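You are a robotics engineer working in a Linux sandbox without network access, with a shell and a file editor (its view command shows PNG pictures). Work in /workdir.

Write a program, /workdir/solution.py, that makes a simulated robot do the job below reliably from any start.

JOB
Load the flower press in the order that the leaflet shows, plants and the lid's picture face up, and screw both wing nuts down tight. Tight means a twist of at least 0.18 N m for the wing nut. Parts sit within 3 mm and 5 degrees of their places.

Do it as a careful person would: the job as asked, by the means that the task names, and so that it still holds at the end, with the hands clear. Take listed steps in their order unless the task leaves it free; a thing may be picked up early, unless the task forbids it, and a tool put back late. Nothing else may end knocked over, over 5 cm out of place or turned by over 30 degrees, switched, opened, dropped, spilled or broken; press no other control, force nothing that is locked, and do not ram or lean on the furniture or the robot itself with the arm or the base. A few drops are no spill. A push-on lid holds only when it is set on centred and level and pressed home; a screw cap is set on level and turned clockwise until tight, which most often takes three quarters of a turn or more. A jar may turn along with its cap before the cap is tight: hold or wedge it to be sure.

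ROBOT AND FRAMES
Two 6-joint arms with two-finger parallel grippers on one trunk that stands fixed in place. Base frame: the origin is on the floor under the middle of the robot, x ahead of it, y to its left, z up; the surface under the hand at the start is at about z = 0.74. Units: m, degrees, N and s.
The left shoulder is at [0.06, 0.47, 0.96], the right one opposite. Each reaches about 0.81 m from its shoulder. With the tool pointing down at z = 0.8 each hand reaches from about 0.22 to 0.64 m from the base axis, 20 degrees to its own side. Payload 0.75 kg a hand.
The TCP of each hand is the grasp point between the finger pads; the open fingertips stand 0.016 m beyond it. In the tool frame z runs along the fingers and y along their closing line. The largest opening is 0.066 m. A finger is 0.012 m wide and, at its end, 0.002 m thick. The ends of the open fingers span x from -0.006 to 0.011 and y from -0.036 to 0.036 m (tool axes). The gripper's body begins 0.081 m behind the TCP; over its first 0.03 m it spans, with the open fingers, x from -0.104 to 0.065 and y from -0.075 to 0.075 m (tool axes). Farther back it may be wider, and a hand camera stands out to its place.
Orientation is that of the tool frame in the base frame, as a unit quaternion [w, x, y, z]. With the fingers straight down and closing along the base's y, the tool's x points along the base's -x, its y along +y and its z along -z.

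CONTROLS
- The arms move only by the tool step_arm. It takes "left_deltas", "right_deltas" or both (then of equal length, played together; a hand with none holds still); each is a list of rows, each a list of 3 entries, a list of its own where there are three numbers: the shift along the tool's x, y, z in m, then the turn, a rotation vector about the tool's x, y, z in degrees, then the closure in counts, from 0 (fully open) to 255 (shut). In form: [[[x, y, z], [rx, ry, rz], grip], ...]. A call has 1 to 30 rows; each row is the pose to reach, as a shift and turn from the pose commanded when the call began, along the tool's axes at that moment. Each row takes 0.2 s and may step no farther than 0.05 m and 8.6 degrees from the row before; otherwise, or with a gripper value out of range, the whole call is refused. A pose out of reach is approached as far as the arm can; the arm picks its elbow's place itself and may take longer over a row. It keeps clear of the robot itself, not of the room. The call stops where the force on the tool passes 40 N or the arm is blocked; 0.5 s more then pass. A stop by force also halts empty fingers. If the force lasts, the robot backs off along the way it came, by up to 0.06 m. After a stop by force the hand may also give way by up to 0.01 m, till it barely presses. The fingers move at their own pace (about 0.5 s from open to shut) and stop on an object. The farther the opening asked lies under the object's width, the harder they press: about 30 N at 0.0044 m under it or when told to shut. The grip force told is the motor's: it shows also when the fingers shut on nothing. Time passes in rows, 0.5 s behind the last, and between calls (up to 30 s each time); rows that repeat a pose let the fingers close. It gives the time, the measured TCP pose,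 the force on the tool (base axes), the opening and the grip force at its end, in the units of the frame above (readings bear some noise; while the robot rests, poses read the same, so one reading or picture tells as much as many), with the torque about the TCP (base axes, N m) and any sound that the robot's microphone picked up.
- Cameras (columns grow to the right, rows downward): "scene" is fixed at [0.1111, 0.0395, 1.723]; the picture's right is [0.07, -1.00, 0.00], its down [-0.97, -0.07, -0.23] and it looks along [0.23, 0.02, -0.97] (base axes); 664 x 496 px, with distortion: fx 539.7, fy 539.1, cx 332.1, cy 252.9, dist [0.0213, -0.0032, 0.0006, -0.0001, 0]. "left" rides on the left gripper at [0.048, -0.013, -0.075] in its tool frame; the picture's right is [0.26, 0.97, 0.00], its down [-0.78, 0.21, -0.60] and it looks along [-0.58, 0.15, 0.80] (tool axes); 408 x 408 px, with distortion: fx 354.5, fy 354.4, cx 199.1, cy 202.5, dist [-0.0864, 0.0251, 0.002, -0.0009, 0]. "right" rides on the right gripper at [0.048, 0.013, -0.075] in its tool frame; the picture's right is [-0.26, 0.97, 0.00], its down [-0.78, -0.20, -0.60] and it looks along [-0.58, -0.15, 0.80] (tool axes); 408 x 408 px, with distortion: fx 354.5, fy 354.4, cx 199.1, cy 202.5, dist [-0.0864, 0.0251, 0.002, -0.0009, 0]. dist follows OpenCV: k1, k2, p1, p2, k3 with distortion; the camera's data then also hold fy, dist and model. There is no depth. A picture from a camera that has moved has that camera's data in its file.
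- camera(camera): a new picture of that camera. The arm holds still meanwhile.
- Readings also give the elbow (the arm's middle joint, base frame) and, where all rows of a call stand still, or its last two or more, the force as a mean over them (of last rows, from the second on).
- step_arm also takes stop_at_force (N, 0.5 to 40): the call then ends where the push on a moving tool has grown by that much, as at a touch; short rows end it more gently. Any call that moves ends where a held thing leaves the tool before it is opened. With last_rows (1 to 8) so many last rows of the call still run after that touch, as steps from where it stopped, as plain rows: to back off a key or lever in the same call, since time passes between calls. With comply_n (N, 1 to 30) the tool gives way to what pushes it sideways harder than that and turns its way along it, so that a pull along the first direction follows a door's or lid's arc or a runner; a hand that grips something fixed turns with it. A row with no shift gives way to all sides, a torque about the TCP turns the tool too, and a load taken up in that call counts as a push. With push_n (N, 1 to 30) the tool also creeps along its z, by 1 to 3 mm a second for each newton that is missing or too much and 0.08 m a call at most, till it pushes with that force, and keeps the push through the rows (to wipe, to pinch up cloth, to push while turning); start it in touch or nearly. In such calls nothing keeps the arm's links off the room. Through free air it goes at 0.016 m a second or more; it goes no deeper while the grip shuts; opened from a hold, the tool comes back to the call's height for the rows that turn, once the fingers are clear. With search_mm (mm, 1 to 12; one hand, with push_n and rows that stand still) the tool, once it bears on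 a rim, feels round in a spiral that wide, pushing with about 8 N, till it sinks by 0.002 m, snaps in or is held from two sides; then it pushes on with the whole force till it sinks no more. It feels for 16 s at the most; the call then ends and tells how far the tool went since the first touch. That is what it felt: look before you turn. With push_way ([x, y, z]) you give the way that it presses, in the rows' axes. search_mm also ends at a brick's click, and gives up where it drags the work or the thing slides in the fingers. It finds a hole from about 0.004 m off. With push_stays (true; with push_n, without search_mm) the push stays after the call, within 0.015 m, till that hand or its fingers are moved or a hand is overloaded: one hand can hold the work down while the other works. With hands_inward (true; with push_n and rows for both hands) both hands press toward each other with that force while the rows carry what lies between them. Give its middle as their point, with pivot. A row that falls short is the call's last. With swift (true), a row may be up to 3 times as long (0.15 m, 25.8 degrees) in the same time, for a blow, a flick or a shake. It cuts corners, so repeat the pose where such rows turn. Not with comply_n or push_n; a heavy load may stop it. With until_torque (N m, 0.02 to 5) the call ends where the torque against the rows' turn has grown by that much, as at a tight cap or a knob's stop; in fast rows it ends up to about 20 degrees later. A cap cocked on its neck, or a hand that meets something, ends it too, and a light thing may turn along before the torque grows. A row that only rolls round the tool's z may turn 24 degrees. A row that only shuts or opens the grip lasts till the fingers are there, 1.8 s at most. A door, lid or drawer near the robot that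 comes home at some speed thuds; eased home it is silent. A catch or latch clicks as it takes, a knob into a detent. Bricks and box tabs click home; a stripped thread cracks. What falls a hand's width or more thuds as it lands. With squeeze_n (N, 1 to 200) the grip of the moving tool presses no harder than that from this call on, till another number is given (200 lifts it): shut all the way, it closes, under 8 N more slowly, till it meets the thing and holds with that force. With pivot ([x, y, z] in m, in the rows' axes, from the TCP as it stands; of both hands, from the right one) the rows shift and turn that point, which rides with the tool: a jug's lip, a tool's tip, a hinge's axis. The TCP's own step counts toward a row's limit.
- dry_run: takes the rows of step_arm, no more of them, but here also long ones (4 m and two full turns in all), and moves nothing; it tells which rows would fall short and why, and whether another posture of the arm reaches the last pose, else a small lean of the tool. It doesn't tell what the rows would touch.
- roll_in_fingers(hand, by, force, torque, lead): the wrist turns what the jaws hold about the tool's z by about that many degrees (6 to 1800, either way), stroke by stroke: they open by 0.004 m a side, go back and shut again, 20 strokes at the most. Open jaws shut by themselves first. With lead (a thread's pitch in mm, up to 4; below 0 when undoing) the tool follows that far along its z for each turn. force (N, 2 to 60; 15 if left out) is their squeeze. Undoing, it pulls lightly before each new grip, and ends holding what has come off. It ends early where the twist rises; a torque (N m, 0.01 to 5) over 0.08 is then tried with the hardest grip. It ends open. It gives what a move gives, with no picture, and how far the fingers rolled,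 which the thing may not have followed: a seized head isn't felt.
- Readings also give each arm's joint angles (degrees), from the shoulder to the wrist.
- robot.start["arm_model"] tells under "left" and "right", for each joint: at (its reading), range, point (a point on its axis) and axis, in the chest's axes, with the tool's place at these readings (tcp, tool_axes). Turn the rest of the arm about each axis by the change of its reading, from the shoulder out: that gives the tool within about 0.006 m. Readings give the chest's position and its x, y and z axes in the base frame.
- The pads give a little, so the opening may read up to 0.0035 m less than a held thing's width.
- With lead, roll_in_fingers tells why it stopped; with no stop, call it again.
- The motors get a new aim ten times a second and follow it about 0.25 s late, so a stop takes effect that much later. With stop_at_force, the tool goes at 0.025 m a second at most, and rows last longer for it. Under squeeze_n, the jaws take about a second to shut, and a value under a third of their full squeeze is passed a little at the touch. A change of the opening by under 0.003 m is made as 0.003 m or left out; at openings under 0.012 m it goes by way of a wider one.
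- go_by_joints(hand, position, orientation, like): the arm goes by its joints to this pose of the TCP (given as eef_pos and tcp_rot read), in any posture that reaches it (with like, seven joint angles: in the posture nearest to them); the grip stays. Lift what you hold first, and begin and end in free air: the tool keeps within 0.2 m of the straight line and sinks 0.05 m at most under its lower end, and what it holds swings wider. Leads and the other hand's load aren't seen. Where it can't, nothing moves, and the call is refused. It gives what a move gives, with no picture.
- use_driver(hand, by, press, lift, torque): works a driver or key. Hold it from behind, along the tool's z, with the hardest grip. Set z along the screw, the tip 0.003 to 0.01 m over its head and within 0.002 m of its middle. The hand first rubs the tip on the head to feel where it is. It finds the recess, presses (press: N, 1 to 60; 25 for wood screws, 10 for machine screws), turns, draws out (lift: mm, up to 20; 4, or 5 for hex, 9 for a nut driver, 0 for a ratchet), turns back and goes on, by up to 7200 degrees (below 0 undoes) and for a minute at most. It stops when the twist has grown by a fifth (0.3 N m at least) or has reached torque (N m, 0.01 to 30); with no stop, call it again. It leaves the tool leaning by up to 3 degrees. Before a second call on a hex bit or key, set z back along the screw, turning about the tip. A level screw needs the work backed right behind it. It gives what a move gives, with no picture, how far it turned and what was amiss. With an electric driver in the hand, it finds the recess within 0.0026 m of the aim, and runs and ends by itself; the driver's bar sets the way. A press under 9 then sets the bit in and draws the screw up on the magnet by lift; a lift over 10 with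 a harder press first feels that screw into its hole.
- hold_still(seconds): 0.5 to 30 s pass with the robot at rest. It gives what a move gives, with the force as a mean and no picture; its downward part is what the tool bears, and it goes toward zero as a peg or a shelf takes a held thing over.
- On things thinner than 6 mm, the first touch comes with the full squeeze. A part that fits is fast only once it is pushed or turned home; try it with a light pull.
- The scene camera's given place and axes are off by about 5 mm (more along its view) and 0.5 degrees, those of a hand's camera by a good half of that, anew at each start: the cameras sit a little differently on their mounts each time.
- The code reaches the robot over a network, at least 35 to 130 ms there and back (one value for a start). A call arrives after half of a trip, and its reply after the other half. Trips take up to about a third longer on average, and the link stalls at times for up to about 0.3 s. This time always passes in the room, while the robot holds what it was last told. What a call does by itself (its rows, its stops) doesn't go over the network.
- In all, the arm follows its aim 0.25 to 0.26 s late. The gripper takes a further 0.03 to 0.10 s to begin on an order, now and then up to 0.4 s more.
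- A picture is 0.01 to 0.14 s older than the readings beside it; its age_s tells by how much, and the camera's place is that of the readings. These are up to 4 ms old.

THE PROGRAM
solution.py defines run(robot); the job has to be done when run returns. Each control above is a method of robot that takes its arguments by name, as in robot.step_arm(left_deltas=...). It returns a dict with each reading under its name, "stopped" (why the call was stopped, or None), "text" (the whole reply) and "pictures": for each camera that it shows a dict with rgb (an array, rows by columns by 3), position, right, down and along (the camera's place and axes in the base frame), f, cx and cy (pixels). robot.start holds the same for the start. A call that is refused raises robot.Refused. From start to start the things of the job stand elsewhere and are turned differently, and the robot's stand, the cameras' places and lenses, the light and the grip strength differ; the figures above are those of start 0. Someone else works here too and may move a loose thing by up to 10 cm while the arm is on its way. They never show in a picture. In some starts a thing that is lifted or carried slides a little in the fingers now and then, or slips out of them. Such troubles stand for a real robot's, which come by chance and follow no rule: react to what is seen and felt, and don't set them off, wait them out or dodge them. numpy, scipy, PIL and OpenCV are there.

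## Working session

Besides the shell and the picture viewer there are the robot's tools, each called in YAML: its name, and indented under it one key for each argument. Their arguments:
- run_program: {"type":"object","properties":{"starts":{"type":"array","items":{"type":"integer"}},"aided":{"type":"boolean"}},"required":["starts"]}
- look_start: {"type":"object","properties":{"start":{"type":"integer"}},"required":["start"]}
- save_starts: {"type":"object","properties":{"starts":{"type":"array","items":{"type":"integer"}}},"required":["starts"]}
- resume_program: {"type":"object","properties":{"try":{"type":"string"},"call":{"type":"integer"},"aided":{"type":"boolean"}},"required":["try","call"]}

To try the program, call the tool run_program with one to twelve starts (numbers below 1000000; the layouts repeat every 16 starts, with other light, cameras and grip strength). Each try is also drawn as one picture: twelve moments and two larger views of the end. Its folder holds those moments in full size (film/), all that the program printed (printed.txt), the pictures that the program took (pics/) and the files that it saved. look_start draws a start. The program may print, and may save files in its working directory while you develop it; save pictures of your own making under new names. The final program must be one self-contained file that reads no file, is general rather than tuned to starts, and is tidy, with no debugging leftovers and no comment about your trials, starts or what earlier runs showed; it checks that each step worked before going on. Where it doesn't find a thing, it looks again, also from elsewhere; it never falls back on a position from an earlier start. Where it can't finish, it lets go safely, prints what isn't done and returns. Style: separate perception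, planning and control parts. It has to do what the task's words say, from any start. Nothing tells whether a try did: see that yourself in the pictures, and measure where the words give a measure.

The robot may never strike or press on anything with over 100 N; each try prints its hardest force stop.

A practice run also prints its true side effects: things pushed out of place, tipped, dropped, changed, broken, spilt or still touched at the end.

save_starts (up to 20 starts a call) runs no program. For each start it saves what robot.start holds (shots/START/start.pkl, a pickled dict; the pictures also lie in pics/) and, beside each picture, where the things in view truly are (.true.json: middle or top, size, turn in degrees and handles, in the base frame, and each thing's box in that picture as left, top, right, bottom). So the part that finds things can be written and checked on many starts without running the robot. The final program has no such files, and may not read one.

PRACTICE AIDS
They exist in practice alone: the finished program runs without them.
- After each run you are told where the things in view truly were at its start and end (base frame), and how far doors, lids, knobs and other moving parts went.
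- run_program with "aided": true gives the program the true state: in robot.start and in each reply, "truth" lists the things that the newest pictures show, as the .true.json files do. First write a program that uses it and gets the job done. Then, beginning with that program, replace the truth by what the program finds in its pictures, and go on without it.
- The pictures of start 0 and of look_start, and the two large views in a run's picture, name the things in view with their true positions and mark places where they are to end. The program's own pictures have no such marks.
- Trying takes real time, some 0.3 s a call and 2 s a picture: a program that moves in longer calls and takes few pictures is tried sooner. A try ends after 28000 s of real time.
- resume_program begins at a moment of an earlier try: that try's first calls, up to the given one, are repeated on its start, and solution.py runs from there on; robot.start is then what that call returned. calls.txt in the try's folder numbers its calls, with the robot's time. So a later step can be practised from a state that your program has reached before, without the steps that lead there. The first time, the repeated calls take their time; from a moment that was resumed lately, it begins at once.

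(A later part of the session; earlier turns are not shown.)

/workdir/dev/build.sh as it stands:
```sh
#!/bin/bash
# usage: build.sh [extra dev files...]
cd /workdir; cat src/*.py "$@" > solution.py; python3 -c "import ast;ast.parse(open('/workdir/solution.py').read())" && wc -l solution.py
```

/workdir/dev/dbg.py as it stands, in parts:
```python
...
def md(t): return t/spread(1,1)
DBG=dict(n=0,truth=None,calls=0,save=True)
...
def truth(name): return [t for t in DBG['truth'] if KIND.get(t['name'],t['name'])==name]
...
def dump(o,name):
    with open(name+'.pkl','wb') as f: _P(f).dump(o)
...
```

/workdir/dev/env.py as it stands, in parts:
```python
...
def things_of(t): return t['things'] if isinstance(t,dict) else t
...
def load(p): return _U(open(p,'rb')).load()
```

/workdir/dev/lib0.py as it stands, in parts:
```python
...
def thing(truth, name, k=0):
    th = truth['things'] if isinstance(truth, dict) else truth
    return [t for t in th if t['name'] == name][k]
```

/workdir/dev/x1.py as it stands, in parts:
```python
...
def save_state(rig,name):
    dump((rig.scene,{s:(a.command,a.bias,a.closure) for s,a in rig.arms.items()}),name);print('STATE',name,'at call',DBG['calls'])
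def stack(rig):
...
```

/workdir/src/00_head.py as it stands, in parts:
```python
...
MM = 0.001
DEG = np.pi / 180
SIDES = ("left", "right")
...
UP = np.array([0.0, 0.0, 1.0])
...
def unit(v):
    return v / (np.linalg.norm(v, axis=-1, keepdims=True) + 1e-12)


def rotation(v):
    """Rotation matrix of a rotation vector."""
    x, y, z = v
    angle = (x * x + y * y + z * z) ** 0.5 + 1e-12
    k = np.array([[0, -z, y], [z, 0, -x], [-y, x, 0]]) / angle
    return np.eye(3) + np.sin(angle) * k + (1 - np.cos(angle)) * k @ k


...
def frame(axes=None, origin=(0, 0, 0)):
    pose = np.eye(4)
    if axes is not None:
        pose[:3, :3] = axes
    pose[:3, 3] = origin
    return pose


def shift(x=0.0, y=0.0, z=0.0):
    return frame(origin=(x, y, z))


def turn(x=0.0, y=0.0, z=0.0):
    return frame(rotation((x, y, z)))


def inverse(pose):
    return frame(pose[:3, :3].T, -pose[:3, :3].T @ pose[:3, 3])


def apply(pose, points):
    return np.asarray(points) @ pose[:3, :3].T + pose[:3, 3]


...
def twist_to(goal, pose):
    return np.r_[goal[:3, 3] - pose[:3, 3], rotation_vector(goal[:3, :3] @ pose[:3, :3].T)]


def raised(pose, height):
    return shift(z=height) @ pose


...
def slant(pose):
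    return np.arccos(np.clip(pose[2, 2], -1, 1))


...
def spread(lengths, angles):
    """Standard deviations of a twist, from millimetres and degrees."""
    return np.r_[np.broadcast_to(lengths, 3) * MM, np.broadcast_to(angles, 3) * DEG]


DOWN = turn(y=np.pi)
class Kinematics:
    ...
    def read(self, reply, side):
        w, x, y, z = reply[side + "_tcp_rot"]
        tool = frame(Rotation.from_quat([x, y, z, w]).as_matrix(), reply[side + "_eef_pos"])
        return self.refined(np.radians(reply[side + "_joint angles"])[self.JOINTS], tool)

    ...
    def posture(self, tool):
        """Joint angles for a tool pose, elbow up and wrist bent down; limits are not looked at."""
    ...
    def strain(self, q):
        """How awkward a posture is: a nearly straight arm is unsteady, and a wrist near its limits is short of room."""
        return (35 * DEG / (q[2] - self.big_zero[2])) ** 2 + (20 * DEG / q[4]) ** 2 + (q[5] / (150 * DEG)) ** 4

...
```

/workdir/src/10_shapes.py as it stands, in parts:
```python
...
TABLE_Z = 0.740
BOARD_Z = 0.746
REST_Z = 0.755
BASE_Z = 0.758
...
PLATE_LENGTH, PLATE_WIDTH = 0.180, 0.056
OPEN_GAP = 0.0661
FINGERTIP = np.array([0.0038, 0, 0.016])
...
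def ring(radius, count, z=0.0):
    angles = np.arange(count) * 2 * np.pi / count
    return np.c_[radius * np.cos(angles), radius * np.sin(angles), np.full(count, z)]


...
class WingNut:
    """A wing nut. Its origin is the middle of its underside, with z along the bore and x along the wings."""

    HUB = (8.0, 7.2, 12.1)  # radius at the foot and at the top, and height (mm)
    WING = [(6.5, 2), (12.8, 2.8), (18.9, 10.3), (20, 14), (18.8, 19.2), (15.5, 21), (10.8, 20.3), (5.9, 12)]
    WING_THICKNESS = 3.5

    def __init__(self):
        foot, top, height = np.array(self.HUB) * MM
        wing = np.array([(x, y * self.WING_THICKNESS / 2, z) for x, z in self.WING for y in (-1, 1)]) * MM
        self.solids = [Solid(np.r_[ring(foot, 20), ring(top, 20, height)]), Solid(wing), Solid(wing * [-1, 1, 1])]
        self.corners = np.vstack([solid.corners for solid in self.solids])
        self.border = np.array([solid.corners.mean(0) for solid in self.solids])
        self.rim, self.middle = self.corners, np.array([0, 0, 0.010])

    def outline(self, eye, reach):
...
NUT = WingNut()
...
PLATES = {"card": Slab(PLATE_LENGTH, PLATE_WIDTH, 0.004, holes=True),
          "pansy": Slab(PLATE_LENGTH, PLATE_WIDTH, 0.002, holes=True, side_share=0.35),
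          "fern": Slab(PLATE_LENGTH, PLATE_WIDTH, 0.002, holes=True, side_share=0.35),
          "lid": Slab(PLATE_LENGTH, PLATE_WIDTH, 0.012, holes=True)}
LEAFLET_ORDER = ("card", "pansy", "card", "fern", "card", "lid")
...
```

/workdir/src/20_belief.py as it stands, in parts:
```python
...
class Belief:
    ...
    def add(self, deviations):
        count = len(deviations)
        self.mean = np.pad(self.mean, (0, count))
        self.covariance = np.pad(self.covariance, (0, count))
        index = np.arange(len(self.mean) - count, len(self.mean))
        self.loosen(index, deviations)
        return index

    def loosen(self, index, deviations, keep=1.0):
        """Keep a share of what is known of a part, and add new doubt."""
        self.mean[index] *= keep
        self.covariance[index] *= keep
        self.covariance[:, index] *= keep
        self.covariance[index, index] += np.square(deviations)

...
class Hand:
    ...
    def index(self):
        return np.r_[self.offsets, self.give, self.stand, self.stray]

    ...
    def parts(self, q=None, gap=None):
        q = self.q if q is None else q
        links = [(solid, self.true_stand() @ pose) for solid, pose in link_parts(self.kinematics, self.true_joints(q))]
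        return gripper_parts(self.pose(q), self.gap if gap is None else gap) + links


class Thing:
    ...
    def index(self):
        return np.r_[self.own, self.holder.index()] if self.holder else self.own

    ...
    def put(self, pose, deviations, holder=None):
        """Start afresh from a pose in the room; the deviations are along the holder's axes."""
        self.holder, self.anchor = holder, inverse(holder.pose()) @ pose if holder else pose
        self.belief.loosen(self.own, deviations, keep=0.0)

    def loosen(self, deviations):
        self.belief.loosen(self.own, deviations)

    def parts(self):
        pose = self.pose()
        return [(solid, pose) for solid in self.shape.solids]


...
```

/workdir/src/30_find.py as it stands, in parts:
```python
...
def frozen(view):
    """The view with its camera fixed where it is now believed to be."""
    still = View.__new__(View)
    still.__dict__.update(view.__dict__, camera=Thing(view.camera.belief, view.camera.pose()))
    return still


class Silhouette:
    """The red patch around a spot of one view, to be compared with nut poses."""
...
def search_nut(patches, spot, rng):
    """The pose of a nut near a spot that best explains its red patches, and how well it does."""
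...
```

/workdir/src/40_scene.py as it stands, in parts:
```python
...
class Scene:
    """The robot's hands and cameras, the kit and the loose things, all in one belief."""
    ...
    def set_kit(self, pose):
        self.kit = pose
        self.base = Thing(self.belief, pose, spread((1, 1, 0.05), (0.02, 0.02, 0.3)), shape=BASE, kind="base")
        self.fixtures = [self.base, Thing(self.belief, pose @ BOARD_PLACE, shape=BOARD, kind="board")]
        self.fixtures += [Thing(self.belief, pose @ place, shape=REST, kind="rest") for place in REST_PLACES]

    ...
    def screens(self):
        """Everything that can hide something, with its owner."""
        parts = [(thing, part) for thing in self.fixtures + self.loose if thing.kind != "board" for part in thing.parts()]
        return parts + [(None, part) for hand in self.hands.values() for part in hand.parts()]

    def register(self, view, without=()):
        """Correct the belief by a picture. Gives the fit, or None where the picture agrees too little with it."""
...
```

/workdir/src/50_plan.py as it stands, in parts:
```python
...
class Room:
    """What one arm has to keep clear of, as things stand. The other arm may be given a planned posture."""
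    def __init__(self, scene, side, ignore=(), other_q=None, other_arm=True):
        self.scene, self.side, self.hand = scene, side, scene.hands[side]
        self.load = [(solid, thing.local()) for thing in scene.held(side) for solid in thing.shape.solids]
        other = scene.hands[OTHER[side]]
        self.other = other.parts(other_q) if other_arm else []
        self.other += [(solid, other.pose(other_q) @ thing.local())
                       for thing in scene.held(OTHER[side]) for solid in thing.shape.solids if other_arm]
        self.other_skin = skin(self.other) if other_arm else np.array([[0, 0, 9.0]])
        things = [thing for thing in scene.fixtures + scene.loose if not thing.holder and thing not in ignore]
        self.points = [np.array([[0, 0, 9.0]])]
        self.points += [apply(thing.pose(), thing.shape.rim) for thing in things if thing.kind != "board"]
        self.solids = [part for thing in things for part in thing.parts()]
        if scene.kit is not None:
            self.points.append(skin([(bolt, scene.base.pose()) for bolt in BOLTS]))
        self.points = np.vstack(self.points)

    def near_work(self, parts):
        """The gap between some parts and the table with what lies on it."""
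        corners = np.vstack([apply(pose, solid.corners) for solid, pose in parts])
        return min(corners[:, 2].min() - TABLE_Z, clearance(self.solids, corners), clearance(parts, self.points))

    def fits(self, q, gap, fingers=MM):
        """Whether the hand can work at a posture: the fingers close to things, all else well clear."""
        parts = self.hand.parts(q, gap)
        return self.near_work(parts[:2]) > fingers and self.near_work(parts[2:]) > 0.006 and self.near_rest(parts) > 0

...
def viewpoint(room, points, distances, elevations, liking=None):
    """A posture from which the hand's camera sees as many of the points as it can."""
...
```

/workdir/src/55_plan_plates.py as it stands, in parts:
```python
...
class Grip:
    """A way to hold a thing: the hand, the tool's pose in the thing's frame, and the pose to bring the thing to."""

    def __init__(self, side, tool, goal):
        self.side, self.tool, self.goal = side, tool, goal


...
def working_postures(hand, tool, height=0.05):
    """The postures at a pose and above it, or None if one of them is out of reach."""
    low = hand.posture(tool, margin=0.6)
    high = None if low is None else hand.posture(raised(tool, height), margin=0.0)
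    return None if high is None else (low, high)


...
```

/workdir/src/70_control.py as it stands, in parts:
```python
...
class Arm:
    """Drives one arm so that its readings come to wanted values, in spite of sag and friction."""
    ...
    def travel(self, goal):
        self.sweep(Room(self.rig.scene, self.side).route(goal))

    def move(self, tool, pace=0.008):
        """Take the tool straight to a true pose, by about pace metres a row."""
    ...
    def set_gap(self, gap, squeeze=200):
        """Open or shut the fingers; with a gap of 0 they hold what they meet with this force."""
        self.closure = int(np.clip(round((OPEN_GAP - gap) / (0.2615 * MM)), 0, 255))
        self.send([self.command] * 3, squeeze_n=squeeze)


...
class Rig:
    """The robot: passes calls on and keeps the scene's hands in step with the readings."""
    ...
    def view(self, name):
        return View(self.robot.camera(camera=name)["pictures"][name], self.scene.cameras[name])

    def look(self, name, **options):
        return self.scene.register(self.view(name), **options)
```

run_program:
  starts: [6]
  aided: true

```text
start 6: the program ran to its end; ended at 457 s after 231 calls; force stops 0; side effects: none; picture: runs/019_start6/film.png
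truly, at the start (base frame, m): flower press base middle [0.505, 0.205, 0.769], turned -90.0 degrees; corrugated card middle [0.33, 0.32, 0.757], turned -89.0 degrees; pansy blotter middle [0.33, 0.09, 0.756], turned -91.0 degrees; corrugated card middle [0.418, 0.32, 0.757], turned -91.0 degrees; fern blotter middle [0.418, 0.09, 0.756], turned -89.0 degrees; corrugated card middle [0.59, 0.32, 0.757], turned -89.0 degrees; flower press lid middle [0.59, 0.09, 0.761], turned -91.0 degrees; wing nut middle [0.514, 0.338, 0.753], turned -130.0 degrees; wing nut middle [0.446, -0.043, 0.747], turned 105.0 degrees; flower press board middle [0.455, 0.205, 0.747], turned -90.0 degrees; flower press leaflet middle [0.74, 0.205, 0.873], turned -90.0 degrees
truly, at the end (base frame, m): flower press base middle [0.505, 0.205, 0.769], turned -90.0 degrees; corrugated card middle [0.504, 0.205, 0.766], turned -90.0 degrees; fern blotter middle [0.504, 0.204, 0.769], turned -90.0 degrees; flower press lid middle [0.504, 0.205, 0.779], turned -90.0 degrees; wing nut middle [0.514, 0.338, 0.753], turned -130.0 degrees; wing nut middle [0.446, -0.043, 0.747], turned 105.0 degrees; flower press board middle [0.455, 0.205, 0.747], turned -90.0 degrees
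10926093
grasp err [ 0.23  1.34 -0.04  0.47 -0.11 -0.07]
gap 0.0558 4.1
in hand [-0.86  0.59 -0.37 -0.18 -0.15 -0.04] 0.0558
  homed 4 [0.15 0.39 3.89 0.15 0.37 4.09]
  seen [0.27 0.43 3.75 0.27 0.35 3.99]
    down [ 0.62  0.64 -3.88  0.62  0.53 -3.6 ] [0.9, -0.1, 0.7]
  seen [ 0.45  0.3  -3.96  0.45 -0.01 -3.77]
   TRUE flower press base [505. 205. 769.] -90.0 0 [0.746, 0.792]
  base [505.08 205.2 ] -90.00953697826202
===== card left 7 1.1s
grip [3.8 0.  8. ] 0.00012930091110926093
grasp err [-1.39  1.09 -0.19  0.25  0.4   0.04]
gap 0.0556 5.8
in hand [-0.33  0.61 -0.35 -0.15 -0.46 -0.24] 0.0556
  homed 7 [-0.07 -0.13  2.59 -0.07 -0.02  2.63]
  seen [-0.12 -0.02  2.44 -0.12  0.01  2.45]
    down [ 0.31  0.47 -3.21  0.31  0.49 -3.09] [0.2, -0.1, 0.9]
  seen [ 0.1  -0.04 -3.23  0.1  -0.06 -3.08]
   TRUE flower press base [505. 205. 769.] -90.0 0 [0.746, 0.792]
  base [505.03 204.79] -90.0364211802655
===== fern left 4 1.1s
grip [ 3.8  0.  10. ] 0.00012930091110926093
grasp err [ 1.08  0.14  0.84  0.17 -0.3  -0.18]
gap 0.0558 4.2
in hand [-1.3   0.59 -1.17  0.04 -0.63 -0.3 ] 0.0558
  homed 4 [ 0.07 -0.08  2.95  0.07 -0.3   2.91]
  seen [ 0.18 -0.17  2.79  0.18 -0.44  2.73]
    down [ 0.63  0.42 -2.56  0.63  0.02 -2.27] [1.3, 0.3, 0.2]
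  seen [ 0.73 -0.05 -2.35  0.73 -0.29 -2.03]
   TRUE flower press base [505. 205. 769.] -90.0 0 [0.746, 0.792]
  base [505.35 204.89] -90.01843533034011
===== card left 7 1.0s
grip [3.8 0.  8. ] 0.00012930091110926093
grasp err [-1.03  0.73 -0.    0.02 -0.17  0.06]
gap 0.0556 7.2
in hand [-1.43  0.55 -3.33 -0.43 -0.47  0.04] 0.0556
  homed 5 [-0.12  0.19  2.99 -0.12  0.05  3.24]
  seen [-0.1   0.11  3.27 -0.1  -0.14  3.3 ]
    down [ 0.16  0.21 -4.02  0.16 -0.22 -3.99] [0.5, -0.2, 0.8]
  seen [ 0.24 -0.22 -4.06  0.24 -0.6  -3.93]
   TRUE flower press base [505. 205. 769.] -90.0 0 [0.746, 0.792]
  base [505.26 204.75] -90.01242961117534
===== lid left 20 0.1s
grip [-56.7   -0.     4.63] 32.000000000346525
grasp err [ 0.5  -0.74  1.48 -0.07 -0.37 -0.19]
gap 0.0554 18.4
in hand [ 0.61 -0.26 -0.87  0.72  0.01 -0.81] 0.0554
  homed 4 [-0.06  0.23  3.44 -0.06  0.13  3.64]
  seen [0.11 0.59 3.7  0.11 0.34 3.25]
  homed 5 [-0.04  0.07  3.8  -0.04  0.14  3.37]
  seen [0.   0.17 4.08 0.   0.16 3.38]
    down [-0.23 -1.33 -4.4  -0.24 -1.8  -5.38] [0.3, 1.0, 0.5]
  seen [ 0.06 -1.25 -4.04  0.06 -1.44 -5.25]
   TRUE flower press base [505. 205. 769.] -90.0 0 [0.746, 0.792]
  base [505.23 205.63] -89.98806135370539
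STATE stacked at call 231
```

```bash
cd /workdir; python3 - <<'EOF'
p='/workdir/src/50_plan.py';s=open(p).read()
s=s.replace('''        self.solids = [part for thing in things for part in thing.parts()]
''','''        self.solids = [part for thing in things for part in thing.parts()]
        self.slabs = [(thing.shape, thing.pose()) for thing in things if thing.kind != "nut"]
''')
s=s.replace('''    def near_work(self''','''    def floor(self, points, margin=0.0):
        """The height of what lies under each point, slabs taken as larger by a margin."""
        heights = np.full(len(points), TABLE_Z)
        for shape, pose in self.slabs:
            local = apply(inverse(pose), points)
            over = np.all(np.abs(local[:, :2]) < np.array([shape.length, shape.width]) / 2 + margin, 1)
            heights = np.where(over, np.maximum(heights, points[:, 2] - local[:, 2] / pose[2, 2]), heights)
        return heights

    def near_work(self''')
open(p,'w').write(s)
p='/workdir/src/10_shapes.py';s=open(p).read()
s=s.replace('''    WING_THICKNESS = 3.5
''','''    WING_THICKNESS = 3.5
    TIPS = np.array([[-0.020, 0, 0.014], [0.020, 0, 0.014]])
''')
open(p,'w').write(s)
EOF
cat > src/57_plan_nuts.py <<'EOF'


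# ======================================================================================================
# Planning III: how to hold a nut, and how to stand a lying one up
# ======================================================================================================

NUT_GAP = 0.052
TIP_CORNERS = np.array([(x, y, 0.016) for x in (-0.002, 0.0095) for y in (-0.028, -0.020, 0.020, 0.028)])


def pad_margin(points):
    """How far points of the tool frame lie inside the rim of the finger pads."""
    back = FINGERTIP[2] - points[..., 2]
    return np.minimum(back, 0.00575 + 0.18 * back - np.abs(points[..., 0] - FINGERTIP[0]))


def tip_grip(room, pose, closing, lean):
    """A tool pose that closes on both wing tips of a nut, as well inside the pads as the floor lets it."""
    along = rotation(closing * lean) @ unit(closing * closing[2] - UP)
    axes = np.c_[np.cross(closing, along), closing, along]
    tips, across = apply(pose, NUT.TIPS), unit(np.cross(closing, UP))
    offsets = np.array([a * MM * across - d * MM * UP for a in range(-8, 9) for d in np.arange(0, 9, 0.5)])
    origins = tips.mean(0) - axes @ FINGERTIP + offsets
    corners = (origins[:, None] + TIP_CORNERS @ axes.T).reshape(-1, 3)
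    clear = (corners[:, 2] - room.floor(corners, MM)).reshape(len(origins), -1).min(1) > 0.4 * MM
    margins = np.where(clear, pad_margin((tips - origins[:, None]) @ axes).min(1), -1)
    best = (np.minimum(margins, 0.0055) - 0.01 * np.linalg.norm(offsets, axis=1)).argmax()
    return frame(axes, origins[best]), margins[best]


def nut_grips(room, nut, leans):
    """Reachable and free tool poses on a nut's wing tips, in the nut's frame, each with its cost."""
    pose, grips = nut.pose(), []
    wings = pose[:3, 0]
    slope = np.arcsin(wings[2])
    slope -= np.clip(slope, -14 * DEG, 14 * DEG)
    closing = np.cos(slope) * unit(wings * [1, 1, 0]) + np.sin(slope) * UP
    for sign, lean in itertools.product((1, -1), leans):
        tool, margin = tip_grip(room, pose, sign * closing, lean * DEG)
        postures = working_postures(room.hand, tool, 0.04) if margin > 0.3 * MM else None
        if postures and room.fits(postures[0], NUT_GAP, 0.2 * MM) and room.fits(postures[1], NUT_GAP):
            cost = (lean / 35) ** 2 + 0.5 * room.hand.kinematics.strain(postures[0]) + 1 / (1 + margin / MM)
            grips.append((cost, inverse(pose) @ tool))
    return grips


def free_spots(room):
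    """Level places on the board and on the rests where a nut has room around it."""
    kit = room.scene.kit
    places = [(x, y) for x in (-0.19, -0.115, 0, 0.115, 0.19) for y in (-0.175, -0.131, -0.087, 0)]
    others = [thing.pose()[:3, 3] for thing in room.scene.loose if thing.kind == "nut" and thing not in room.ignore]
    spots = []
    for x, y in places:
        around = apply(kit, np.r_[[[x, y, 0]], ring(0.013, 8) + [x, y, 0]])
        heights = room.floor(around)
        level = np.ptp(heights) < 0.5 * MM and heights[0] < REST_Z + 0.5 * MM
        if level and room.floor(around, 0.012).max() < heights[0] + 0.5 * MM:
            spot = np.r_[around[0, :2], heights[0]]
            if all(np.linalg.norm(other - spot) > 0.06 for other in others):
                spots.append(spot)
    return spots


def resting_on(spot, attitude):
    """The pose of a nut in this attitude that just touches the floor, with its middle over a spot."""
    middle = attitude[:3, :3] @ NUT.middle
    return frame(attitude[:3, :3], spot - [middle[0], middle[1], apply(attitude, NUT.corners)[:, 2].min()])


def plan_set_down(room, grips, goals):
    """The cheapest pair of a grip and a goal that the hand can reach, or None."""
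    hand = room.hand
    pairs = [(grip_cost + goal_cost + (slant(goal @ tool @ DOWN) / (35 * DEG)) ** 2, tool, goal)
             for grip_cost, tool in grips for goal_cost, goal in goals if slant(goal @ tool @ DOWN) < 62 * DEG]
    for cost, tool, goal in sorted(pairs, key=lambda pair: pair[0]):
        postures = working_postures(hand, raised(goal @ tool, MM), 0.04)
        if postures and hand.kinematics.strain(postures[0]) < 2 and room.fits(postures[0], NUT_GAP, 0.2 * MM):
            return cost, Grip(room.side, tool, goal)
    return None


def plan_stand_up(scene, nut, side):
    """A pick and place that leaves a lying nut upright, or leaning so little that it drops onto its foot."""
    room = Room(scene, side, ignore=[nut], other_arm=False)
    way = np.sign(nut.pose()[2, 1])
    goals = [((rest / 14) ** 2 + 4 * np.linalg.norm(spot - room.hand.kinematics.shoulder),
              resting_on(spot, turn(z=yaw * DEG) @ turn(x=way * rest * DEG)))
             for spot in free_spots(room) for yaw in range(0, 360, 20) for rest in (0, 10, 20, 28)]
    return plan_set_down(room, nut_grips(room, nut, range(-54, 55, 6)), goals)
EOF
sed -i 's/        self.scene, self.side, self.hand = scene, side, scene.hands\[side\]/        self.scene, self.side, self.hand, self.ignore = scene, side, scene.hands[side], ignore/' src/50_plan.py
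cat > dev/n1.py <<'EOF'
from env import *
import json
def layout(s):
    st=pickle.load(open(f'/workdir/shots/{s}/start.pkl','rb'));T=json.load(open(f'/workdir/shots/{s}/pics/000_scene.true.json'))['things']
    sc=Scene(st);b=[t for t in T if t['name']=='flower press base'][0];sc.set_kit(shift(*b['centre'][:2],BASE_Z)@turn(z=-np.pi/2));return sc,T
def stacked(s):
    sc,T=layout(s);top=0
    for k in LEAFLET_ORDER:
        top+=PLATES[k].thickness;sc.stack.append(sc.add(k,sc.kit@shift(z=top),spread(1,1)))
    return sc,[t for t in T if t['name']=='wing nut']
if __name__=='__main__':
  for s in range(16):
    sc,N=stacked(s)
    for t in N:
        for flip in (1,-1):
            A=turn(z=t['yaw']*DEG)@turn(x=flip*t['tilt']*DEG)@turn(z=11*DEG*(t['tilt']==96))
            n=sc.add('nut',resting_on(np.r_[t['centre'][:2],BOARD_Z if t['centre'][2]>.751 else TABLE_Z],A),spread(1,1));out=[];t0=time.time()
            for side in SIDES:
                r=Room(sc,side,ignore=[n],other_arm=False);g=nut_grips(r,n,range(-54,55,6));p=plan_stand_up(sc,n,side) if g else None
                out.append('%s g%d '%(side[0],len(g))+('-' if p is None else 'c%.1f pick %d place %d rest %d z%.3f'%(p[0],slant(n.pose()@p[1].tool@DOWN)/DEG,slant(p[1].goal@p[1].tool@DOWN)/DEG,slant(p[1].goal)/DEG,p[1].goal[2,3])))
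            print(s,t['tilt'],flip,' | '.join(out),'%.1fs'%(time.time()-t0));sc.loose.remove(n)
EOF
cd dev; python3 n1.py
```

```text
0 96 1 l g23 c6.1 pick 36 place 50 rest 9 z0.747 | r g0 - 0.8s
0 96 -1 l g23 c5.8 pick 36 place 50 rest 9 z0.747 | r g0 - 0.7s
0 118 1 l g0 - | r g13 - 0.5s
0 118 -1 l g0 - | r g14 c8.8 pick 48 place 50 rest 19 z0.758 0.7s
1 96 1 l g0 - | r g0 - 0.2s
1 96 -1 l g0 - | r g0 - 0.2s
1 96 1 l g0 - | r g9 c6.6 pick 42 place 44 rest 9 z0.747 0.6s
1 96 -1 l g0 - | r g7 - 0.5s
2 96 1 l g0 - | r g0 - 0.2s
2 96 -1 l g0 - | r g0 - 0.2s
2 96 1 l g0 - | r g0 - 0.2s
2 96 -1 l g0 - | r g0 - 0.2s
3 96 1 l g0 - | r g0 - 0.2s
3 96 -1 l g0 - | r g0 - 0.2s
3 122 1 l g0 - | r g26 c9.1 pick 42 place 60 rest 19 z0.758 1.0s
3 122 -1 l g0 - | r g26 - 0.9s
4 96 1 l g17 - | r g0 - 0.8s
4 96 -1 l g17 c6.9 pick 42 place 44 rest 9 z0.747 | r g0 - 0.6s
4 118 1 l g0 - | r g6 - 0.5s
4 118 -1 l g0 - | r g6 - 0.6s
5 118 1 l g29 c9.3 pick 36 place 54 rest 27 z0.759 | r g0 - 1.2s
5 118 -1 l g29 c8.0 pick 42 place 56 rest 19 z0.758 | r g0 - 0.9s
5 96 1 l g0 - | r g0 - 0.2s
5 96 -1 l g0 - | r g0 - 0.2s
6 118 1 l g23 c9.8 pick 36 place 54 rest 27 z0.759 | r g0 - 0.8s
6 118 -1 l g19 - | r g0 - 0.5s
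6 96 1 l g0 - | r g0 - 0.1s
6 96 -1 l g0 - | r g0 - 0.1s
7 96 1 l g18 c7.3 pick 24 place 52 rest 19 z0.749 | r g0 - 0.5s
7 96 -1 l g19 c7.8 pick 24 place 52 rest 19 z0.749 | r g0 - 1.1s
7 96 1 l g0 - | r g0 - 0.2s
7 96 -1 l g0 - | r g0 - 0.2s
8 118 1 l g17 c10.0 pick 30 place 60 rest 27 z0.759 | r g0 - 0.7s
8 118 -1 l g17 - | r g0 - 0.6s
8 96 1 l g0 - | r g0 - 0.2s
8 96 -1 l g0 - | r g0 - 0.2s
9 123 1 l g27 c10.2 pick 36 place 59 rest 27 z0.759 | r g0 - 1.2s
9 123 -1 l g8 - | r g0 - 0.5s
9 96 1 l g0 - | r g0 - 0.2s
9 96 -1 l g0 - | r g0 - 0.2s
10 118 1 l g25 c9.8 pick 36 place 54 rest 27 z0.750 | r g0 - 0.8s
10 118 -1 l g25 c9.6 pick 36 place 54 rest 27 z0.750 | r g0 - 1.0s
10 96 1 l g0 - | r g0 - 0.2s
10 96 -1 l g0 - | r g0 - 0.2s
11 118 1 l g31 c9.6 pick 36 place 54 rest 27 z0.750 | r g0 - 1.1s
11 118 -1 l g31 c8.3 pick 42 place 56 rest 19 z0.749 | r g0 - 1.1s
11 118 1 l g0 - | r g21 - 0.7s
11 118 -1 l g0 - | r g21 c10.0 pick 36 place 54 rest 27 z0.750 0.9s
12 96 1 l g19 c6.2 pick 36 place 50 rest 9 z0.747 | r g0 - 0.7s
12 96 -1 l g18 c9.3 pick 12 place 56 rest 27 z0.750 | r g0 - 0.7s
12 118 1 l g0 - | r g16 - 0.6s
12 118 -1 l g0 - | r g16 c9.0 pick 48 place 50 rest 19 z0.758 0.8s
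13 96 1 l g27 c5.9 pick 36 place 50 rest 9 z0.747 | r g0 - 0.9s
13 96 -1 l g27 c6.1 pick 30 place 56 rest 9 z0.747 | r g0 - 0.9s
13 96 1 l g0 - | r g22 c8.2 pick 18 place 58 rest 19 z0.758 0.8s
13 96 -1 l g0 - | r g23 c6.3 pick 36 place 50 rest 9 z0.747 0.6s
14 132 1 l g31 c10.9 pick 54 place 50 rest 27 z0.759 | r g0 - 1.4s
14 132 -1 l g31 - | r g0 - 0.9s
14 118 1 l g17 c9.9 pick 42 place 48 rest 27 z0.759 | r g24 - 1.9s
14 118 -1 l g16 - | r g24 c8.9 pick 42 place 56 rest 19 z0.749 1.2s
15 96 1 l g0 - | r g0 - 0.2s
15 96 -1 l g0 - | r g0 - 0.2s
15 89 1 l g0 - | r g0 - 0.2s
15 89 -1 l g0 - | r g0 - 0.2s
```

```bash
cd /workdir/dev; cat p4.py; ls /tmp/V*.pkl /tmp/N*.pkl 2>/dev/null
```

```text
from env import *
rng=np.random.default_rng(0);OUT=[];ims=[]
for s in STARTS:
    V=pickle.load(open(f'/tmp/V{s}.pkl','rb'));B=Belief()
    for t in things_of(V[0][0]['truth']):
        if t['name']!='wing nut': continue
        spot=np.array(t['centre'])+[0,0,.001];P=[]
        for l,cam,sh,T in V:
            if l['tag']=='nut' and np.linalg.norm(spot-cam[:3,3])<.22:
                v=View(l['pic'],Thing(B,cam));v.scr=gripper_parts(cam@inverse(CAMERA_MOUNTS[l['cam']]),.066);v.n=sh[1];P.append(Silhouette(v,spot,v.scr))
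        if len(P)<2: continue
        t0=time.time();pose,m=search_nut(P[:2],spot,rng);t0=time.time()-t0
        nut=Thing(B,pose,spread(2,8),shape=NUT);sh=[]
        for p in P:
            p.view.camera=Thing(B,p.view.camera.pose(),spread(.4,.1))
            f=Fit(p.view,[nut],lambda:[(None,x) for x in p.view.scr],(5,3,2,2));f.keep();sh.append(f.share()[0])
        N=nut.pose();print(s,len(P),'match %.2f %.2f'%(m,nut_match(P,N)),'%.1fs'%t0,'tilt %.0f truth %d'%(slant(N)/DEG,t['tilt']),'roll %.0f'%(np.arcsin(N[2,0])/DEG),'dpos',(apply(N,[0,0,.0105])-t['centre'])/MM,'low %.1f'%(apply(N,NUT.corners)[:,2].min()*1000),'search err',md(twist_to(pose,N)).round(0),np.array(sh))
        OUT.append((N,[(p.view.camera.pose(),p.view.image.astype(np.uint8),p.view.scr,p.view.n,l['pic']) for p in P]))
pickle.dump(OUT,open('/tmp/nuts.pkl','wb'))
/tmp/V0.pkl
/tmp/V1.pkl
/tmp/V13.pkl
/tmp/V14.pkl
/tmp/V15.pkl
/tmp/V2.pkl
/tmp/V4.pkl
/tmp/V40.pkl
/tmp/V5.pkl
/tmp/V6.pkl
/tmp/V8.pkl
/tmp/V9.pkl
```

```bash
cd /workdir/dev; cat > /tmp/a.py <<'EOF'
s=open('/workdir/dev/p4.py').read()
s=s.replace("N=nut.pose();print(","N=nut.pose();b=[x for x in things_of(V[0][0]['truth']) if x['name']=='flower press base'][0];K=shift(*b['centre'][:2],BASE_Z)@turn(z=-np.pi/2);L=apply(inverse(K)@N,np.r_[NUT.TIPS,[[0,0,0]]])*1000+[0,0,18];print(s,t['tilt'],t['yaw'],'tips/foot',L.round(0).tolist(),'edge gap %.1f'%(abs(apply(inverse(K)@N,NUT.corners)[:,0]).min()*1000-235));NP.append((s,N));(")
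exec('NP=[]\n'+s);pickle.dump(NP,open('/workdir/dev/nutposes.pkl','wb'))
EOF
PYTHONPATH=. python3 /tmp/a.py
```

```text
Traceback (most recent call last):
  File "/tmp/a.py", line 3, in <module>
    exec('NP=[]\n'+s);pickle.dump(NP,open('/workdir/dev/nutposes.pkl','wb'))
    ~~~~^^^^^^^^^^^^^
  File "<string>", line 2, in <module>
  File "/workdir/dev/env.py", line 3, in <module>
    for f in sorted(glob.glob('/workdir/src/*.py')): exec(compile(open(f).read(),f,'exec'))
                                                     ~~~~^^^^^^^^^^^^^^^^^^^^^^^^^^^^^^^^^^
  File "/workdir/src/00_head.py", line 8, in <module>
    import cv2
ModuleNotFoundError: No module named 'cv2'
```

```bash
cd /workdir/dev; cp /tmp/a.py p7.py; python3 p7.py
```

```text
0 96 -91.0 tips/foot [[-225.0, -0.0, 16.0], [-185.0, -2.0, 10.0], [-204.0, 13.0, 15.0]] edge gap -50.0
0 118 91.0 tips/foot [[235.0, 92.0, 12.0], [195.0, 92.0, 11.0], [215.0, 79.0, 17.0]] edge gap -40.3
1 96 -40.0 tips/foot [[-252.0, -93.0, 4.0], [-226.0, -63.0, 11.0], [-250.0, -69.0, 9.0]] edge gap -11.8
1 96 -77.0 tips/foot [[135.0, -18.0, 17.0], [173.0, -10.0, 10.0], [151.0, -0.0, 15.0]] edge gap -100.7
2 96 55.0 tips/foot [[-234.0, -92.0, 11.0], [-267.0, -70.0, 3.0], [-259.0, -93.0, 8.0]] edge gap -2.8
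2 96 -142.0 tips/foot [[224.0, -14.0, 11.0], [249.0, -45.0, 4.0], [248.0, -21.0, 9.0]] edge gap -14.2
4 96 86.0 tips/foot [[-181.0, 10.0, 9.0], [-220.0, 13.0, 17.0], [-202.0, -2.0, 14.0]] edge gap -54.2
4 118 125.0 tips/foot [[211.0, -4.0, 12.0], [178.0, -27.0, 12.0], [202.0, -26.0, 18.0]] edge gap -58.9
5 118 48.0 tips/foot [[-202.0, -9.0, 12.0], [-232.0, 18.0, 12.0], [-225.0, -5.0, 17.0]] edge gap -35.9
5 96 128.0 tips/foot [[259.0, 19.0, 3.0], [228.0, -5.0, 11.0], [252.0, -4.0, 8.0]] edge gap -9.6
6 118 -130.0 tips/foot [[-152.0, 18.0, 13.0], [-120.0, -6.0, 12.0], [-128.0, 16.0, 19.0]] edge gap -116.6
6 96 105.0 tips/foot [[265.0, -50.0, 3.0], [227.0, -60.0, 11.0], [250.0, -68.0, 9.0]] edge gap -8.5
8 118 78.0 tips/foot [[-119.0, -30.0, 12.0], [-158.0, -22.0, 12.0], [-142.0, -39.0, 18.0]] edge gap -115.9
8 96 -146.0 tips/foot [[225.0, 23.0, 11.0], [248.0, -9.0, 4.0], [248.0, 15.0, 9.0]] edge gap -13.6
9 123 -156.0 tips/foot [[-257.0, 17.0, 6.0], [-240.0, -19.0, 5.0], [-239.0, 4.0, 14.0]] edge gap -2.0
9 96 -70.0 tips/foot [[235.0, -38.0, 4.0], [272.0, -24.0, 11.0], [249.0, -18.0, 10.0]] edge gap -0.5
13 96 171.0 tips/foot [[-263.0, -34.0, 2.0], [-269.0, -73.0, 11.0], [-253.0, -55.0, 8.0]] edge gap 16.3
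13 96 -164.0 tips/foot [[256.0, 70.0, 11.0], [267.0, 33.0, 3.0], [275.0, 55.0, 8.0]] edge gap 15.4
14 132 122.0 tips/foot [[-222.0, 20.0, 13.0], [-255.0, -1.0, 5.0], [-234.0, -1.0, 18.0]] edge gap -14.2
14 118 -168.0 tips/foot [[220.0, -92.0, 12.0], [228.0, -131.0, 12.0], [236.0, -109.0, 18.0]] edge gap -21.3
15 96 -69.0 tips/foot [[-262.0, -82.0, 4.0], [-225.0, -69.0, 12.0], [-249.0, -63.0, 10.0]] edge gap -10.7
40 118 78.0 tips/foot [[-119.0, -30.0, 12.0], [-158.0, -22.0, 11.0], [-141.0, -38.0, 17.0]] edge gap -116.0
40 96 -146.0 tips/foot [[225.0, 23.0, 11.0], [248.0, -9.0, 4.0], [248.0, 15.0, 9.0]] edge gap -13.4
```

```bash
cd /workdir; cat > src/57_plan_nuts.py <<'EOF'


# ======================================================================================================
# Planning III: how to hold a nut, and how to stand a lying one up
# ======================================================================================================

WINGS_WIDTH, HUB_WIDTH, LEEWAY = 0.040, 0.012, 0.010


def pad_margin(points):
    """How far points of the tool frame lie inside the rim of the finger pads."""
    back = FINGERTIP[2] - points[..., 2]
    return np.minimum(back, 0.00575 + 0.18 * back - np.abs(points[..., 0] - FINGERTIP[0]))


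def tool_axes(closing, lean):
    along = rotation(closing * lean) @ unit(closing * closing[2] - UP)
    return np.c_[np.cross(closing, along), closing, along]


def tip_grip(room, pose, axes):
    """A tool pose that closes on both wing tips of a nut, as well inside the pads as the floor lets it."""
    tips, across = apply(pose, NUT.TIPS), unit(np.cross(axes[:, 1], UP))
    down = unit(axes[:, 1] * axes[2, 1] - UP)
    offsets = np.array([a * across + d * down for a in range(-8, 9) for d in np.arange(0, 9, 0.25)]) * MM
    origins = tips.mean(0) - axes @ FINGERTIP + offsets
    ends = [(x, side * (WINGS_WIDTH / 2 + y), 0.016) for x in (-0.002, 0.0095) for side in (-1, 1)
            for y in (0, LEEWAY / 2 + 0.002)]
    corners = (origins[:, None] + ends @ axes.T).reshape(-1, 3)
    clear = (corners[:, 2] - room.floor(corners, MM)).reshape(len(origins), -1).min(1) > 0.3 * MM
    margins = np.where(clear, pad_margin((tips - origins[:, None]) @ axes).min(1), -1)
    best = (np.minimum(margins, 0.0055) - 0.01 * np.linalg.norm(offsets, axis=1)).argmax()
    return frame(axes, origins[best]), margins[best]


def workable(room, tool, width):
    """The cost of working at a tool pose with the fingers a little wider than this, or None if that cannot be."""
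    postures = working_postures(room.hand, tool, 0.04)
    if postures and room.fits(postures[0], width + LEEWAY, 0.1 * MM) and room.fits(postures[1], width + LEEWAY):
        return 0.5 * room.hand.kinematics.strain(postures[0]) + (slant(tool @ DOWN) / (35 * DEG)) ** 2
    return None


def wing_grips(room, pose, leans):
    """Workable grips on a nut's wing tips: their cost, the tool's pose in the nut's frame, and the width."""
    grips, wings = [], pose[:3, 0]
    slope = np.arcsin(wings[2])
    slopes = {slope - np.clip(slope, -ease, ease) for ease in (0, 7 * DEG, 14 * DEG)} if abs(slope) > 4 * DEG else {0}
    for sign, lean in itertools.product((1, -1), leans):
        closings = [sign * (np.cos(s) * unit(wings * [1, 1, 0]) + np.sin(s) * UP) for s in slopes]
        tool, margin = max((tip_grip(room, pose, tool_axes(c, lean * DEG)) for c in closings), key=lambda g: g[1])
        cost = workable(room, tool, WINGS_WIDTH) if margin > -0.3 * MM else None
        if cost is not None:
            grips.append((cost + 2 / (1 + margin / MM), inverse(pose) @ tool, WINGS_WIDTH))
    return grips


def hub_grips(room, pose):
    """Workable grips on the two ends of a lying nut's hub, above its wings."""
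    grips, bore = [], pose[:3, 2]
    if abs(bore[2]) < 0.55:
        for sign, lean in itertools.product((1, -1), range(-30, 31, 10)):
            axes = tool_axes(sign * bore, lean * DEG)
            tool = frame(axes, apply(pose, (0, 0, HUB_WIDTH / 2)) - 0.003 * axes[:, 2] - axes @ FINGERTIP)
            cost = workable(room, tool, HUB_WIDTH)
            if cost is not None and abs(axes[:, 0] @ pose[:3, 1]) < 0.35:
                grips.append((cost + 4, inverse(pose) @ tool, HUB_WIDTH))
    return grips


def free_spots(room):
    """Level places on the board and on the rests where a nut has room around it, the handiest first."""
    places = [(x, y) for x in (-0.19, -0.115, 0, 0.115, 0.19) for y in (-0.175, -0.131, -0.087, 0)]
    others = [thing.pose()[:3, 3] for thing in room.scene.loose if thing.kind == "nut" and thing not in room.ignore]
    spots = []
    for x, y in places:
        around = apply(room.scene.kit, np.r_[[[x, y, 0]], ring(0.013, 8) + [x, y, 0]])
        heights = room.floor(around)
        level = np.ptp(heights) < 0.5 * MM and heights[0] < REST_Z + 0.5 * MM
        if level and room.floor(around, 0.012).max() < heights[0] + 0.5 * MM:
            spot = np.r_[around[0, :2], heights[0]]
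            if all(np.linalg.norm(other - spot) > 0.06 for other in others):
                spots.append(spot)
    return sorted(spots, key=lambda spot: abs(np.linalg.norm((spot - room.hand.kinematics.shoulder)[:2]) - 0.42))


def resting_on(spot, attitude):
    """The pose of a nut in this attitude that just touches the floor, with its middle over a spot."""
    middle = attitude[:3, :3] @ NUT.middle
    return frame(attitude[:3, :3], spot - [middle[0], middle[1], apply(attitude, NUT.corners)[:, 2].min()])


def plan_set_down(room, grips, goals):
    """The cheapest workable pair of a grip and a goal, with its cost. None if there is none."""
    pairs = [(grip_cost + goal_cost + (slant(goal @ tool @ DOWN) / (35 * DEG)) ** 2, tool, goal, width)
             for grip_cost, tool, width in grips for goal_cost, goal in goals if slant(goal @ tool @ DOWN) < 62 * DEG]
    for cost, tool, goal, width in sorted(pairs, key=lambda pair: pair[0]):
        q = room.hand.posture(goal @ tool, margin=1.0)
        if q is not None and workable(room, raised(goal @ tool, MM), width) is not None:
            return cost, Grip(room.side, tool, goal, width)
    return None


def plan_stand_up(room, pose):
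    """A pick and place that leaves a lying nut upright, or leaning so little that it drops onto its foot."""
    goals = [((rest / 14) ** 2 + 0.1 * rank, resting_on(spot, turn(z=yaw * DEG) @ turn(x=np.sign(pose[2, 1]) * rest * DEG)))
             for rank, spot in enumerate(free_spots(room)) for yaw in range(0, 360, 20) for rest in (0, 10, 20, 28)]
    return plan_set_down(room, wing_grips(room, pose, range(-54, 55, 6)), goals)


def plan_shift(room, pose):
    """A pick and place that leaves a lying nut where, and how, it is easiest to stand up."""
    goals = []
    for rank, spot in enumerate(free_spots(room)):
        outward = spot - room.hand.kinematics.shoulder
        for yaw, side in itertools.product((0, 180, 30, -30, 150, 210), (1, -1)):
            lying = turn(z=np.arctan2(outward[1], outward[0]) + yaw * DEG) @ turn(x=side * 90 * DEG)
            if side * pose[2, 1] > 0:
                goals.append((0.2 * rank + abs(np.sin(yaw * DEG)) + 2 * (spot[2] > BOARD_Z + MM), resting_on(spot, lying)))
    return plan_set_down(room, wing_grips(room, pose, range(-42, 43, 6)) + hub_grips(room, pose), goals)


def plan_nut_move(scene, nut):
    """The next pick and place on the way to having a nut upright, or None."""
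    rooms = [Room(scene, side, ignore=[nut], other_arm=False) for side in SIDES]
    for planner in (plan_stand_up, plan_shift):
        plans = [plan for plan in (planner(room, nut.pose()) for room in rooms) if plan]
        if plans:
            return min(plans, key=lambda plan: plan[0])[1]
    return None
EOF
python3 - <<'EOF'
p='/workdir/src/55_plan_plates.py';s=open(p).read()
s=s.replace('''    """A way to hold a thing: the hand, the tool's pose in the thing's frame, and the pose to bring the thing to."""

    def __init__(self, side, tool, goal):
        self.side, self.tool, self.goal = side, tool, goal''','''    """A way to hold a thing: the hand, the tool's pose in the thing's frame, where the thing is to go, its width."""

    def __init__(self, side, tool, goal, width=PLATE_WIDTH):
        self.side, self.tool, self.goal, self.width = side, tool, goal, width''')
open(p,'w').write(s)
p='/workdir/dev/n1.py';s=open(p).read()
s=s[:s.index("if __name__")]+'''if __name__=='__main__':
  for s,N in pickle.load(open('nutposes.pkl','rb'))[:-2]:
    sc,_=stacked(s);r=Room(sc,'left');c=apply(N,NUT.corners);N=raised(N,(r.floor(c)-c[:,2]).max() if abs((r.floor(c)-c[:,2]).max())<.002 else 0)
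    n=sc.add('nut',N,spread(1,1));out='%d tilt %d:'%(s,slant(N)/DEG);t0=time.time()
    for k in range(3):
        g=plan_nut_move(sc,n)
        if g is None: out+=' NONE';break
        out+=' | %s w%d m%.1f pick %d place %d rest %d z%.3f'%(g.side[0],g.width*1000,pad_margin(apply(inverse(g.tool),NUT.TIPS)).min()*1000,slant(n.pose()@g.tool@DOWN)/DEG,slant(g.goal@g.tool@DOWN)/DEG,slant(g.goal)/DEG,g.goal[2,3])
        if slant(g.goal)<.6: break
        n.put(resting_on(np.r_[apply(g.goal,NUT.middle)[:2],apply(g.goal,NUT.corners)[:,2].min()],g.goal@turn(x=np.sign(g.goal[2,1])*6*DEG)@turn(z=11*DEG)),spread(1,1))
    print(out,'%.1fs'%(time.time()-t0))
'''
open(p,'w').write(s)
EOF
cd dev; python3 n1.py
```

```text
0 tilt 97: | l w40 m2.4 pick 36 place 51 rest 9 z0.747 1.5s
0 tilt 112: | r w40 m4.5 pick 12 place 34 rest 89 z0.754 NONE 2.8s
1 tilt 95: | l w40 m1.3 pick 15 place 55 rest 27 z0.750 1.3s
1 tilt 96: | r w40 m1.9 pick 42 place 45 rest 9 z0.747 1.3s
2 tilt 94: | l w40 m-0.2 pick 24 place 60 rest 9 z0.756 1.3s
2 tilt 94: | r w40 m2.4 pick 37 place 48 rest 9 z0.747 1.5s
4 tilt 93: | l w40 m2.4 pick 6 place 60 rest 27 z0.759 1.7s
4 tilt 114: | r w40 m4.7 pick 6 place 30 rest 89 z0.754 NONE 3.0s
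5 tilt 113: | l w40 m3.8 pick 36 place 57 rest 19 z0.749 0.9s
5 tilt 94: | r w40 m0.8 pick 13 place 60 rest 27 z0.759 1.4s
6 tilt 115: | l w40 m3.4 pick 36 place 59 rest 19 z0.758 0.8s
6 tilt 94: | r w40 m1.0 pick 13 place 61 rest 27 z0.759 1.3s
8 tilt 113: | l w40 m3.9 pick 30 place 55 rest 27 z0.759 0.7s
8 tilt 95: | r w40 m2.6 pick 31 place 55 rest 9 z0.747 1.6s
9 tilt 127: | l w40 m2.9 pick 24 place 13 rest 89 z0.754 NONE 4.2s
9 tilt 98: | r w12 m-14.8 pick 13 place 0 rest 89 z0.754 NONE 4.4s
13 tilt 95: | l w40 m1.5 pick 36 place 49 rest 9 z0.747 1.7s
13 tilt 95: | r w40 m1.9 pick 18 place 58 rest 19 z0.758 1.6s
14 tilt 130: | l w40 m3.5 pick 26 place 17 rest 89 z0.754 NONE 4.3s
14 tilt 117: | l w40 m3.7 pick 36 place 61 rest 19 z0.758 1.2s
15 tilt 98: | l w40 m1.0 pick 11 place 8 rest 89 z0.754 NONE 4.2s
```

```bash
cd /workdir; sed -i 's/g.goal@turn(x=np.sign/frame(g.goal[:3,:3])@turn(x=np.sign/' dev/n1.py; cat >> dev/dbg.py <<'EOF'
class _U(pickle.Unpickler):
    def persistent_load(self,k): return eval(k,globals())
def resumed(path):
    def deco(fn):
        def run(robot):
            rig=Rig.__new__(Rig);rig.robot=robot;rig.scene,A=_U(open(path,'rb')).load()[:2];rig.reply=robot.start;rig.arms={s:Arm(rig,s) for s in SIDES}
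            for s,a in rig.arms.items(): a.command,a.bias,a.closure=A[s]
            try: fn(rig)
            except Exception:
                import traceback;print(traceback.format_exc()[-900:]);dump(rig.scene,'scene')
        return run
    return deco
EOF
cat > dev/x3.py <<'EOF'

def tnut(near):
    T=truth('wing nut')
    if not T: print('   no nut in truth');return
    t=min(T,key=lambda t:np.linalg.norm(np.array(t['centre'])-near));print('   TRUE nut',np.array(t['centre'])*1000,t['yaw'],t['tilt'],t['foot_top_z']);return t
def inspect(rig,s,spot,nut=None):
    sc=rig.scene;P=[];first=None
    for i in range(2):
        like=None if first is None else (lambda c:-.3*abs(np.arccos(np.clip(c[:3,2]@first[:3,2],-1,1))-.8))
        q=viewpoint(Room(sc,s),spot+ring(.02,8),(.17,.21,.26),(45,60,75),like);rig.arms[s].travel(q)
        v=rig.view(s);sc.register(v,without=[nut]);first=v.camera.pose()
        P.append(Silhouette(frozen(v),spot,[p for o,p in sc.screens() if o is None or o is not nut]))
    pose,m=search_nut(P,spot,sc.rng)
    if nut: nut.put(pose,spread(1.2,4))
    else: nut=sc.add('nut',pose,spread(1.2,4))
    rig.look(s);N=nut.pose();print('nut match %.2f'%m,apply(N,NUT.middle)/MM,'tilt',slant(N)/DEG,'low',apply(N,NUT.corners)[:,2].min()/MM);tnut(spot)
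    return nut
def take_nut(rig,n,G,squeeze):
    sc=rig.scene;s=G.side;a=rig.arms[s];h=a.hand;g=G.tool
    a.travel(h.posture(raised(n.pose()@g,.04),-1));a.set_gap(G.width+LEEWAY); n.loosen(spread(.7,1)); rig.look(s)
    a.move(raised(n.pose()@g,.015)); rig.look(s)
    a.move(raised(n.pose()@g,.005),.003);a.move(n.pose()@g,.002); rig.look(s); print('grasp err',md(twist_to(h.pose(),n.pose()@g)),rig.reply[s+'_ft_force'])
    a.set_gap(0,squeeze); print('gap',h.gap,rig.reply[s+'_grasp_force'])
    n.put(n.pose(),spread(2,6),h)
    rig.look(s); a.move(raised(h.pose(),.04)); n.loosen(spread(.7,2)); rig.look(s); print('in hand',md(twist_to(n.local(),inverse(g))),h.gap);tnut(h.pose()[:3,3])
@resumed('/workdir/runs/019_start6/stacked.pkl')
def run(rig):
    sc=rig.scene;DBG['calls']=231;s='left';a=rig.arms[s];h=a.hand
    rig.view('scene');spot=np.array([.514,.338,.753])
    n=inspect(rig,s,spot)
    for k in range(3):
        if slant(n.pose())<.2: break
        G=plan_nut_move(sc,n);print('plan',G.side,slant(n.pose()@G.tool@DOWN)/DEG,slant(G.goal@G.tool@DOWN)/DEG,slant(G.goal)/DEG,G.goal[:3,3])
        take_nut(rig,n,G,15)
        T=G.goal@G.tool;low=apply(T@n.local(),NUT.corners)[:,2].min()-apply(G.goal,NUT.corners)[:,2].min();T=raised(T,max(-low,0)+.001)
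        a.travel(h.posture(raised(T,.04),-1));rig.look(s);a.move(raised(T,.008));a.move(T,.002);rig.look(s);tnut(T[:3,3]);print(md(twist_to(h.pose(),T)),rig.reply[s+'_ft_force'])
        a.set_gap(.056);n.put(G.goal,spread(3,10));a.move(raised(h.pose(),.04));a.set_gap(OPEN_GAP)
        inspect(rig,s,apply(G.goal,NUT.middle),n)
    save_state(rig,'upright')
EOF
dev/build.sh dev/dbg.py dev/x1.py dev/x3.py; cd dev; python3 n1.py | grep -c NONE
```

```text
1508 solution.py
0
```

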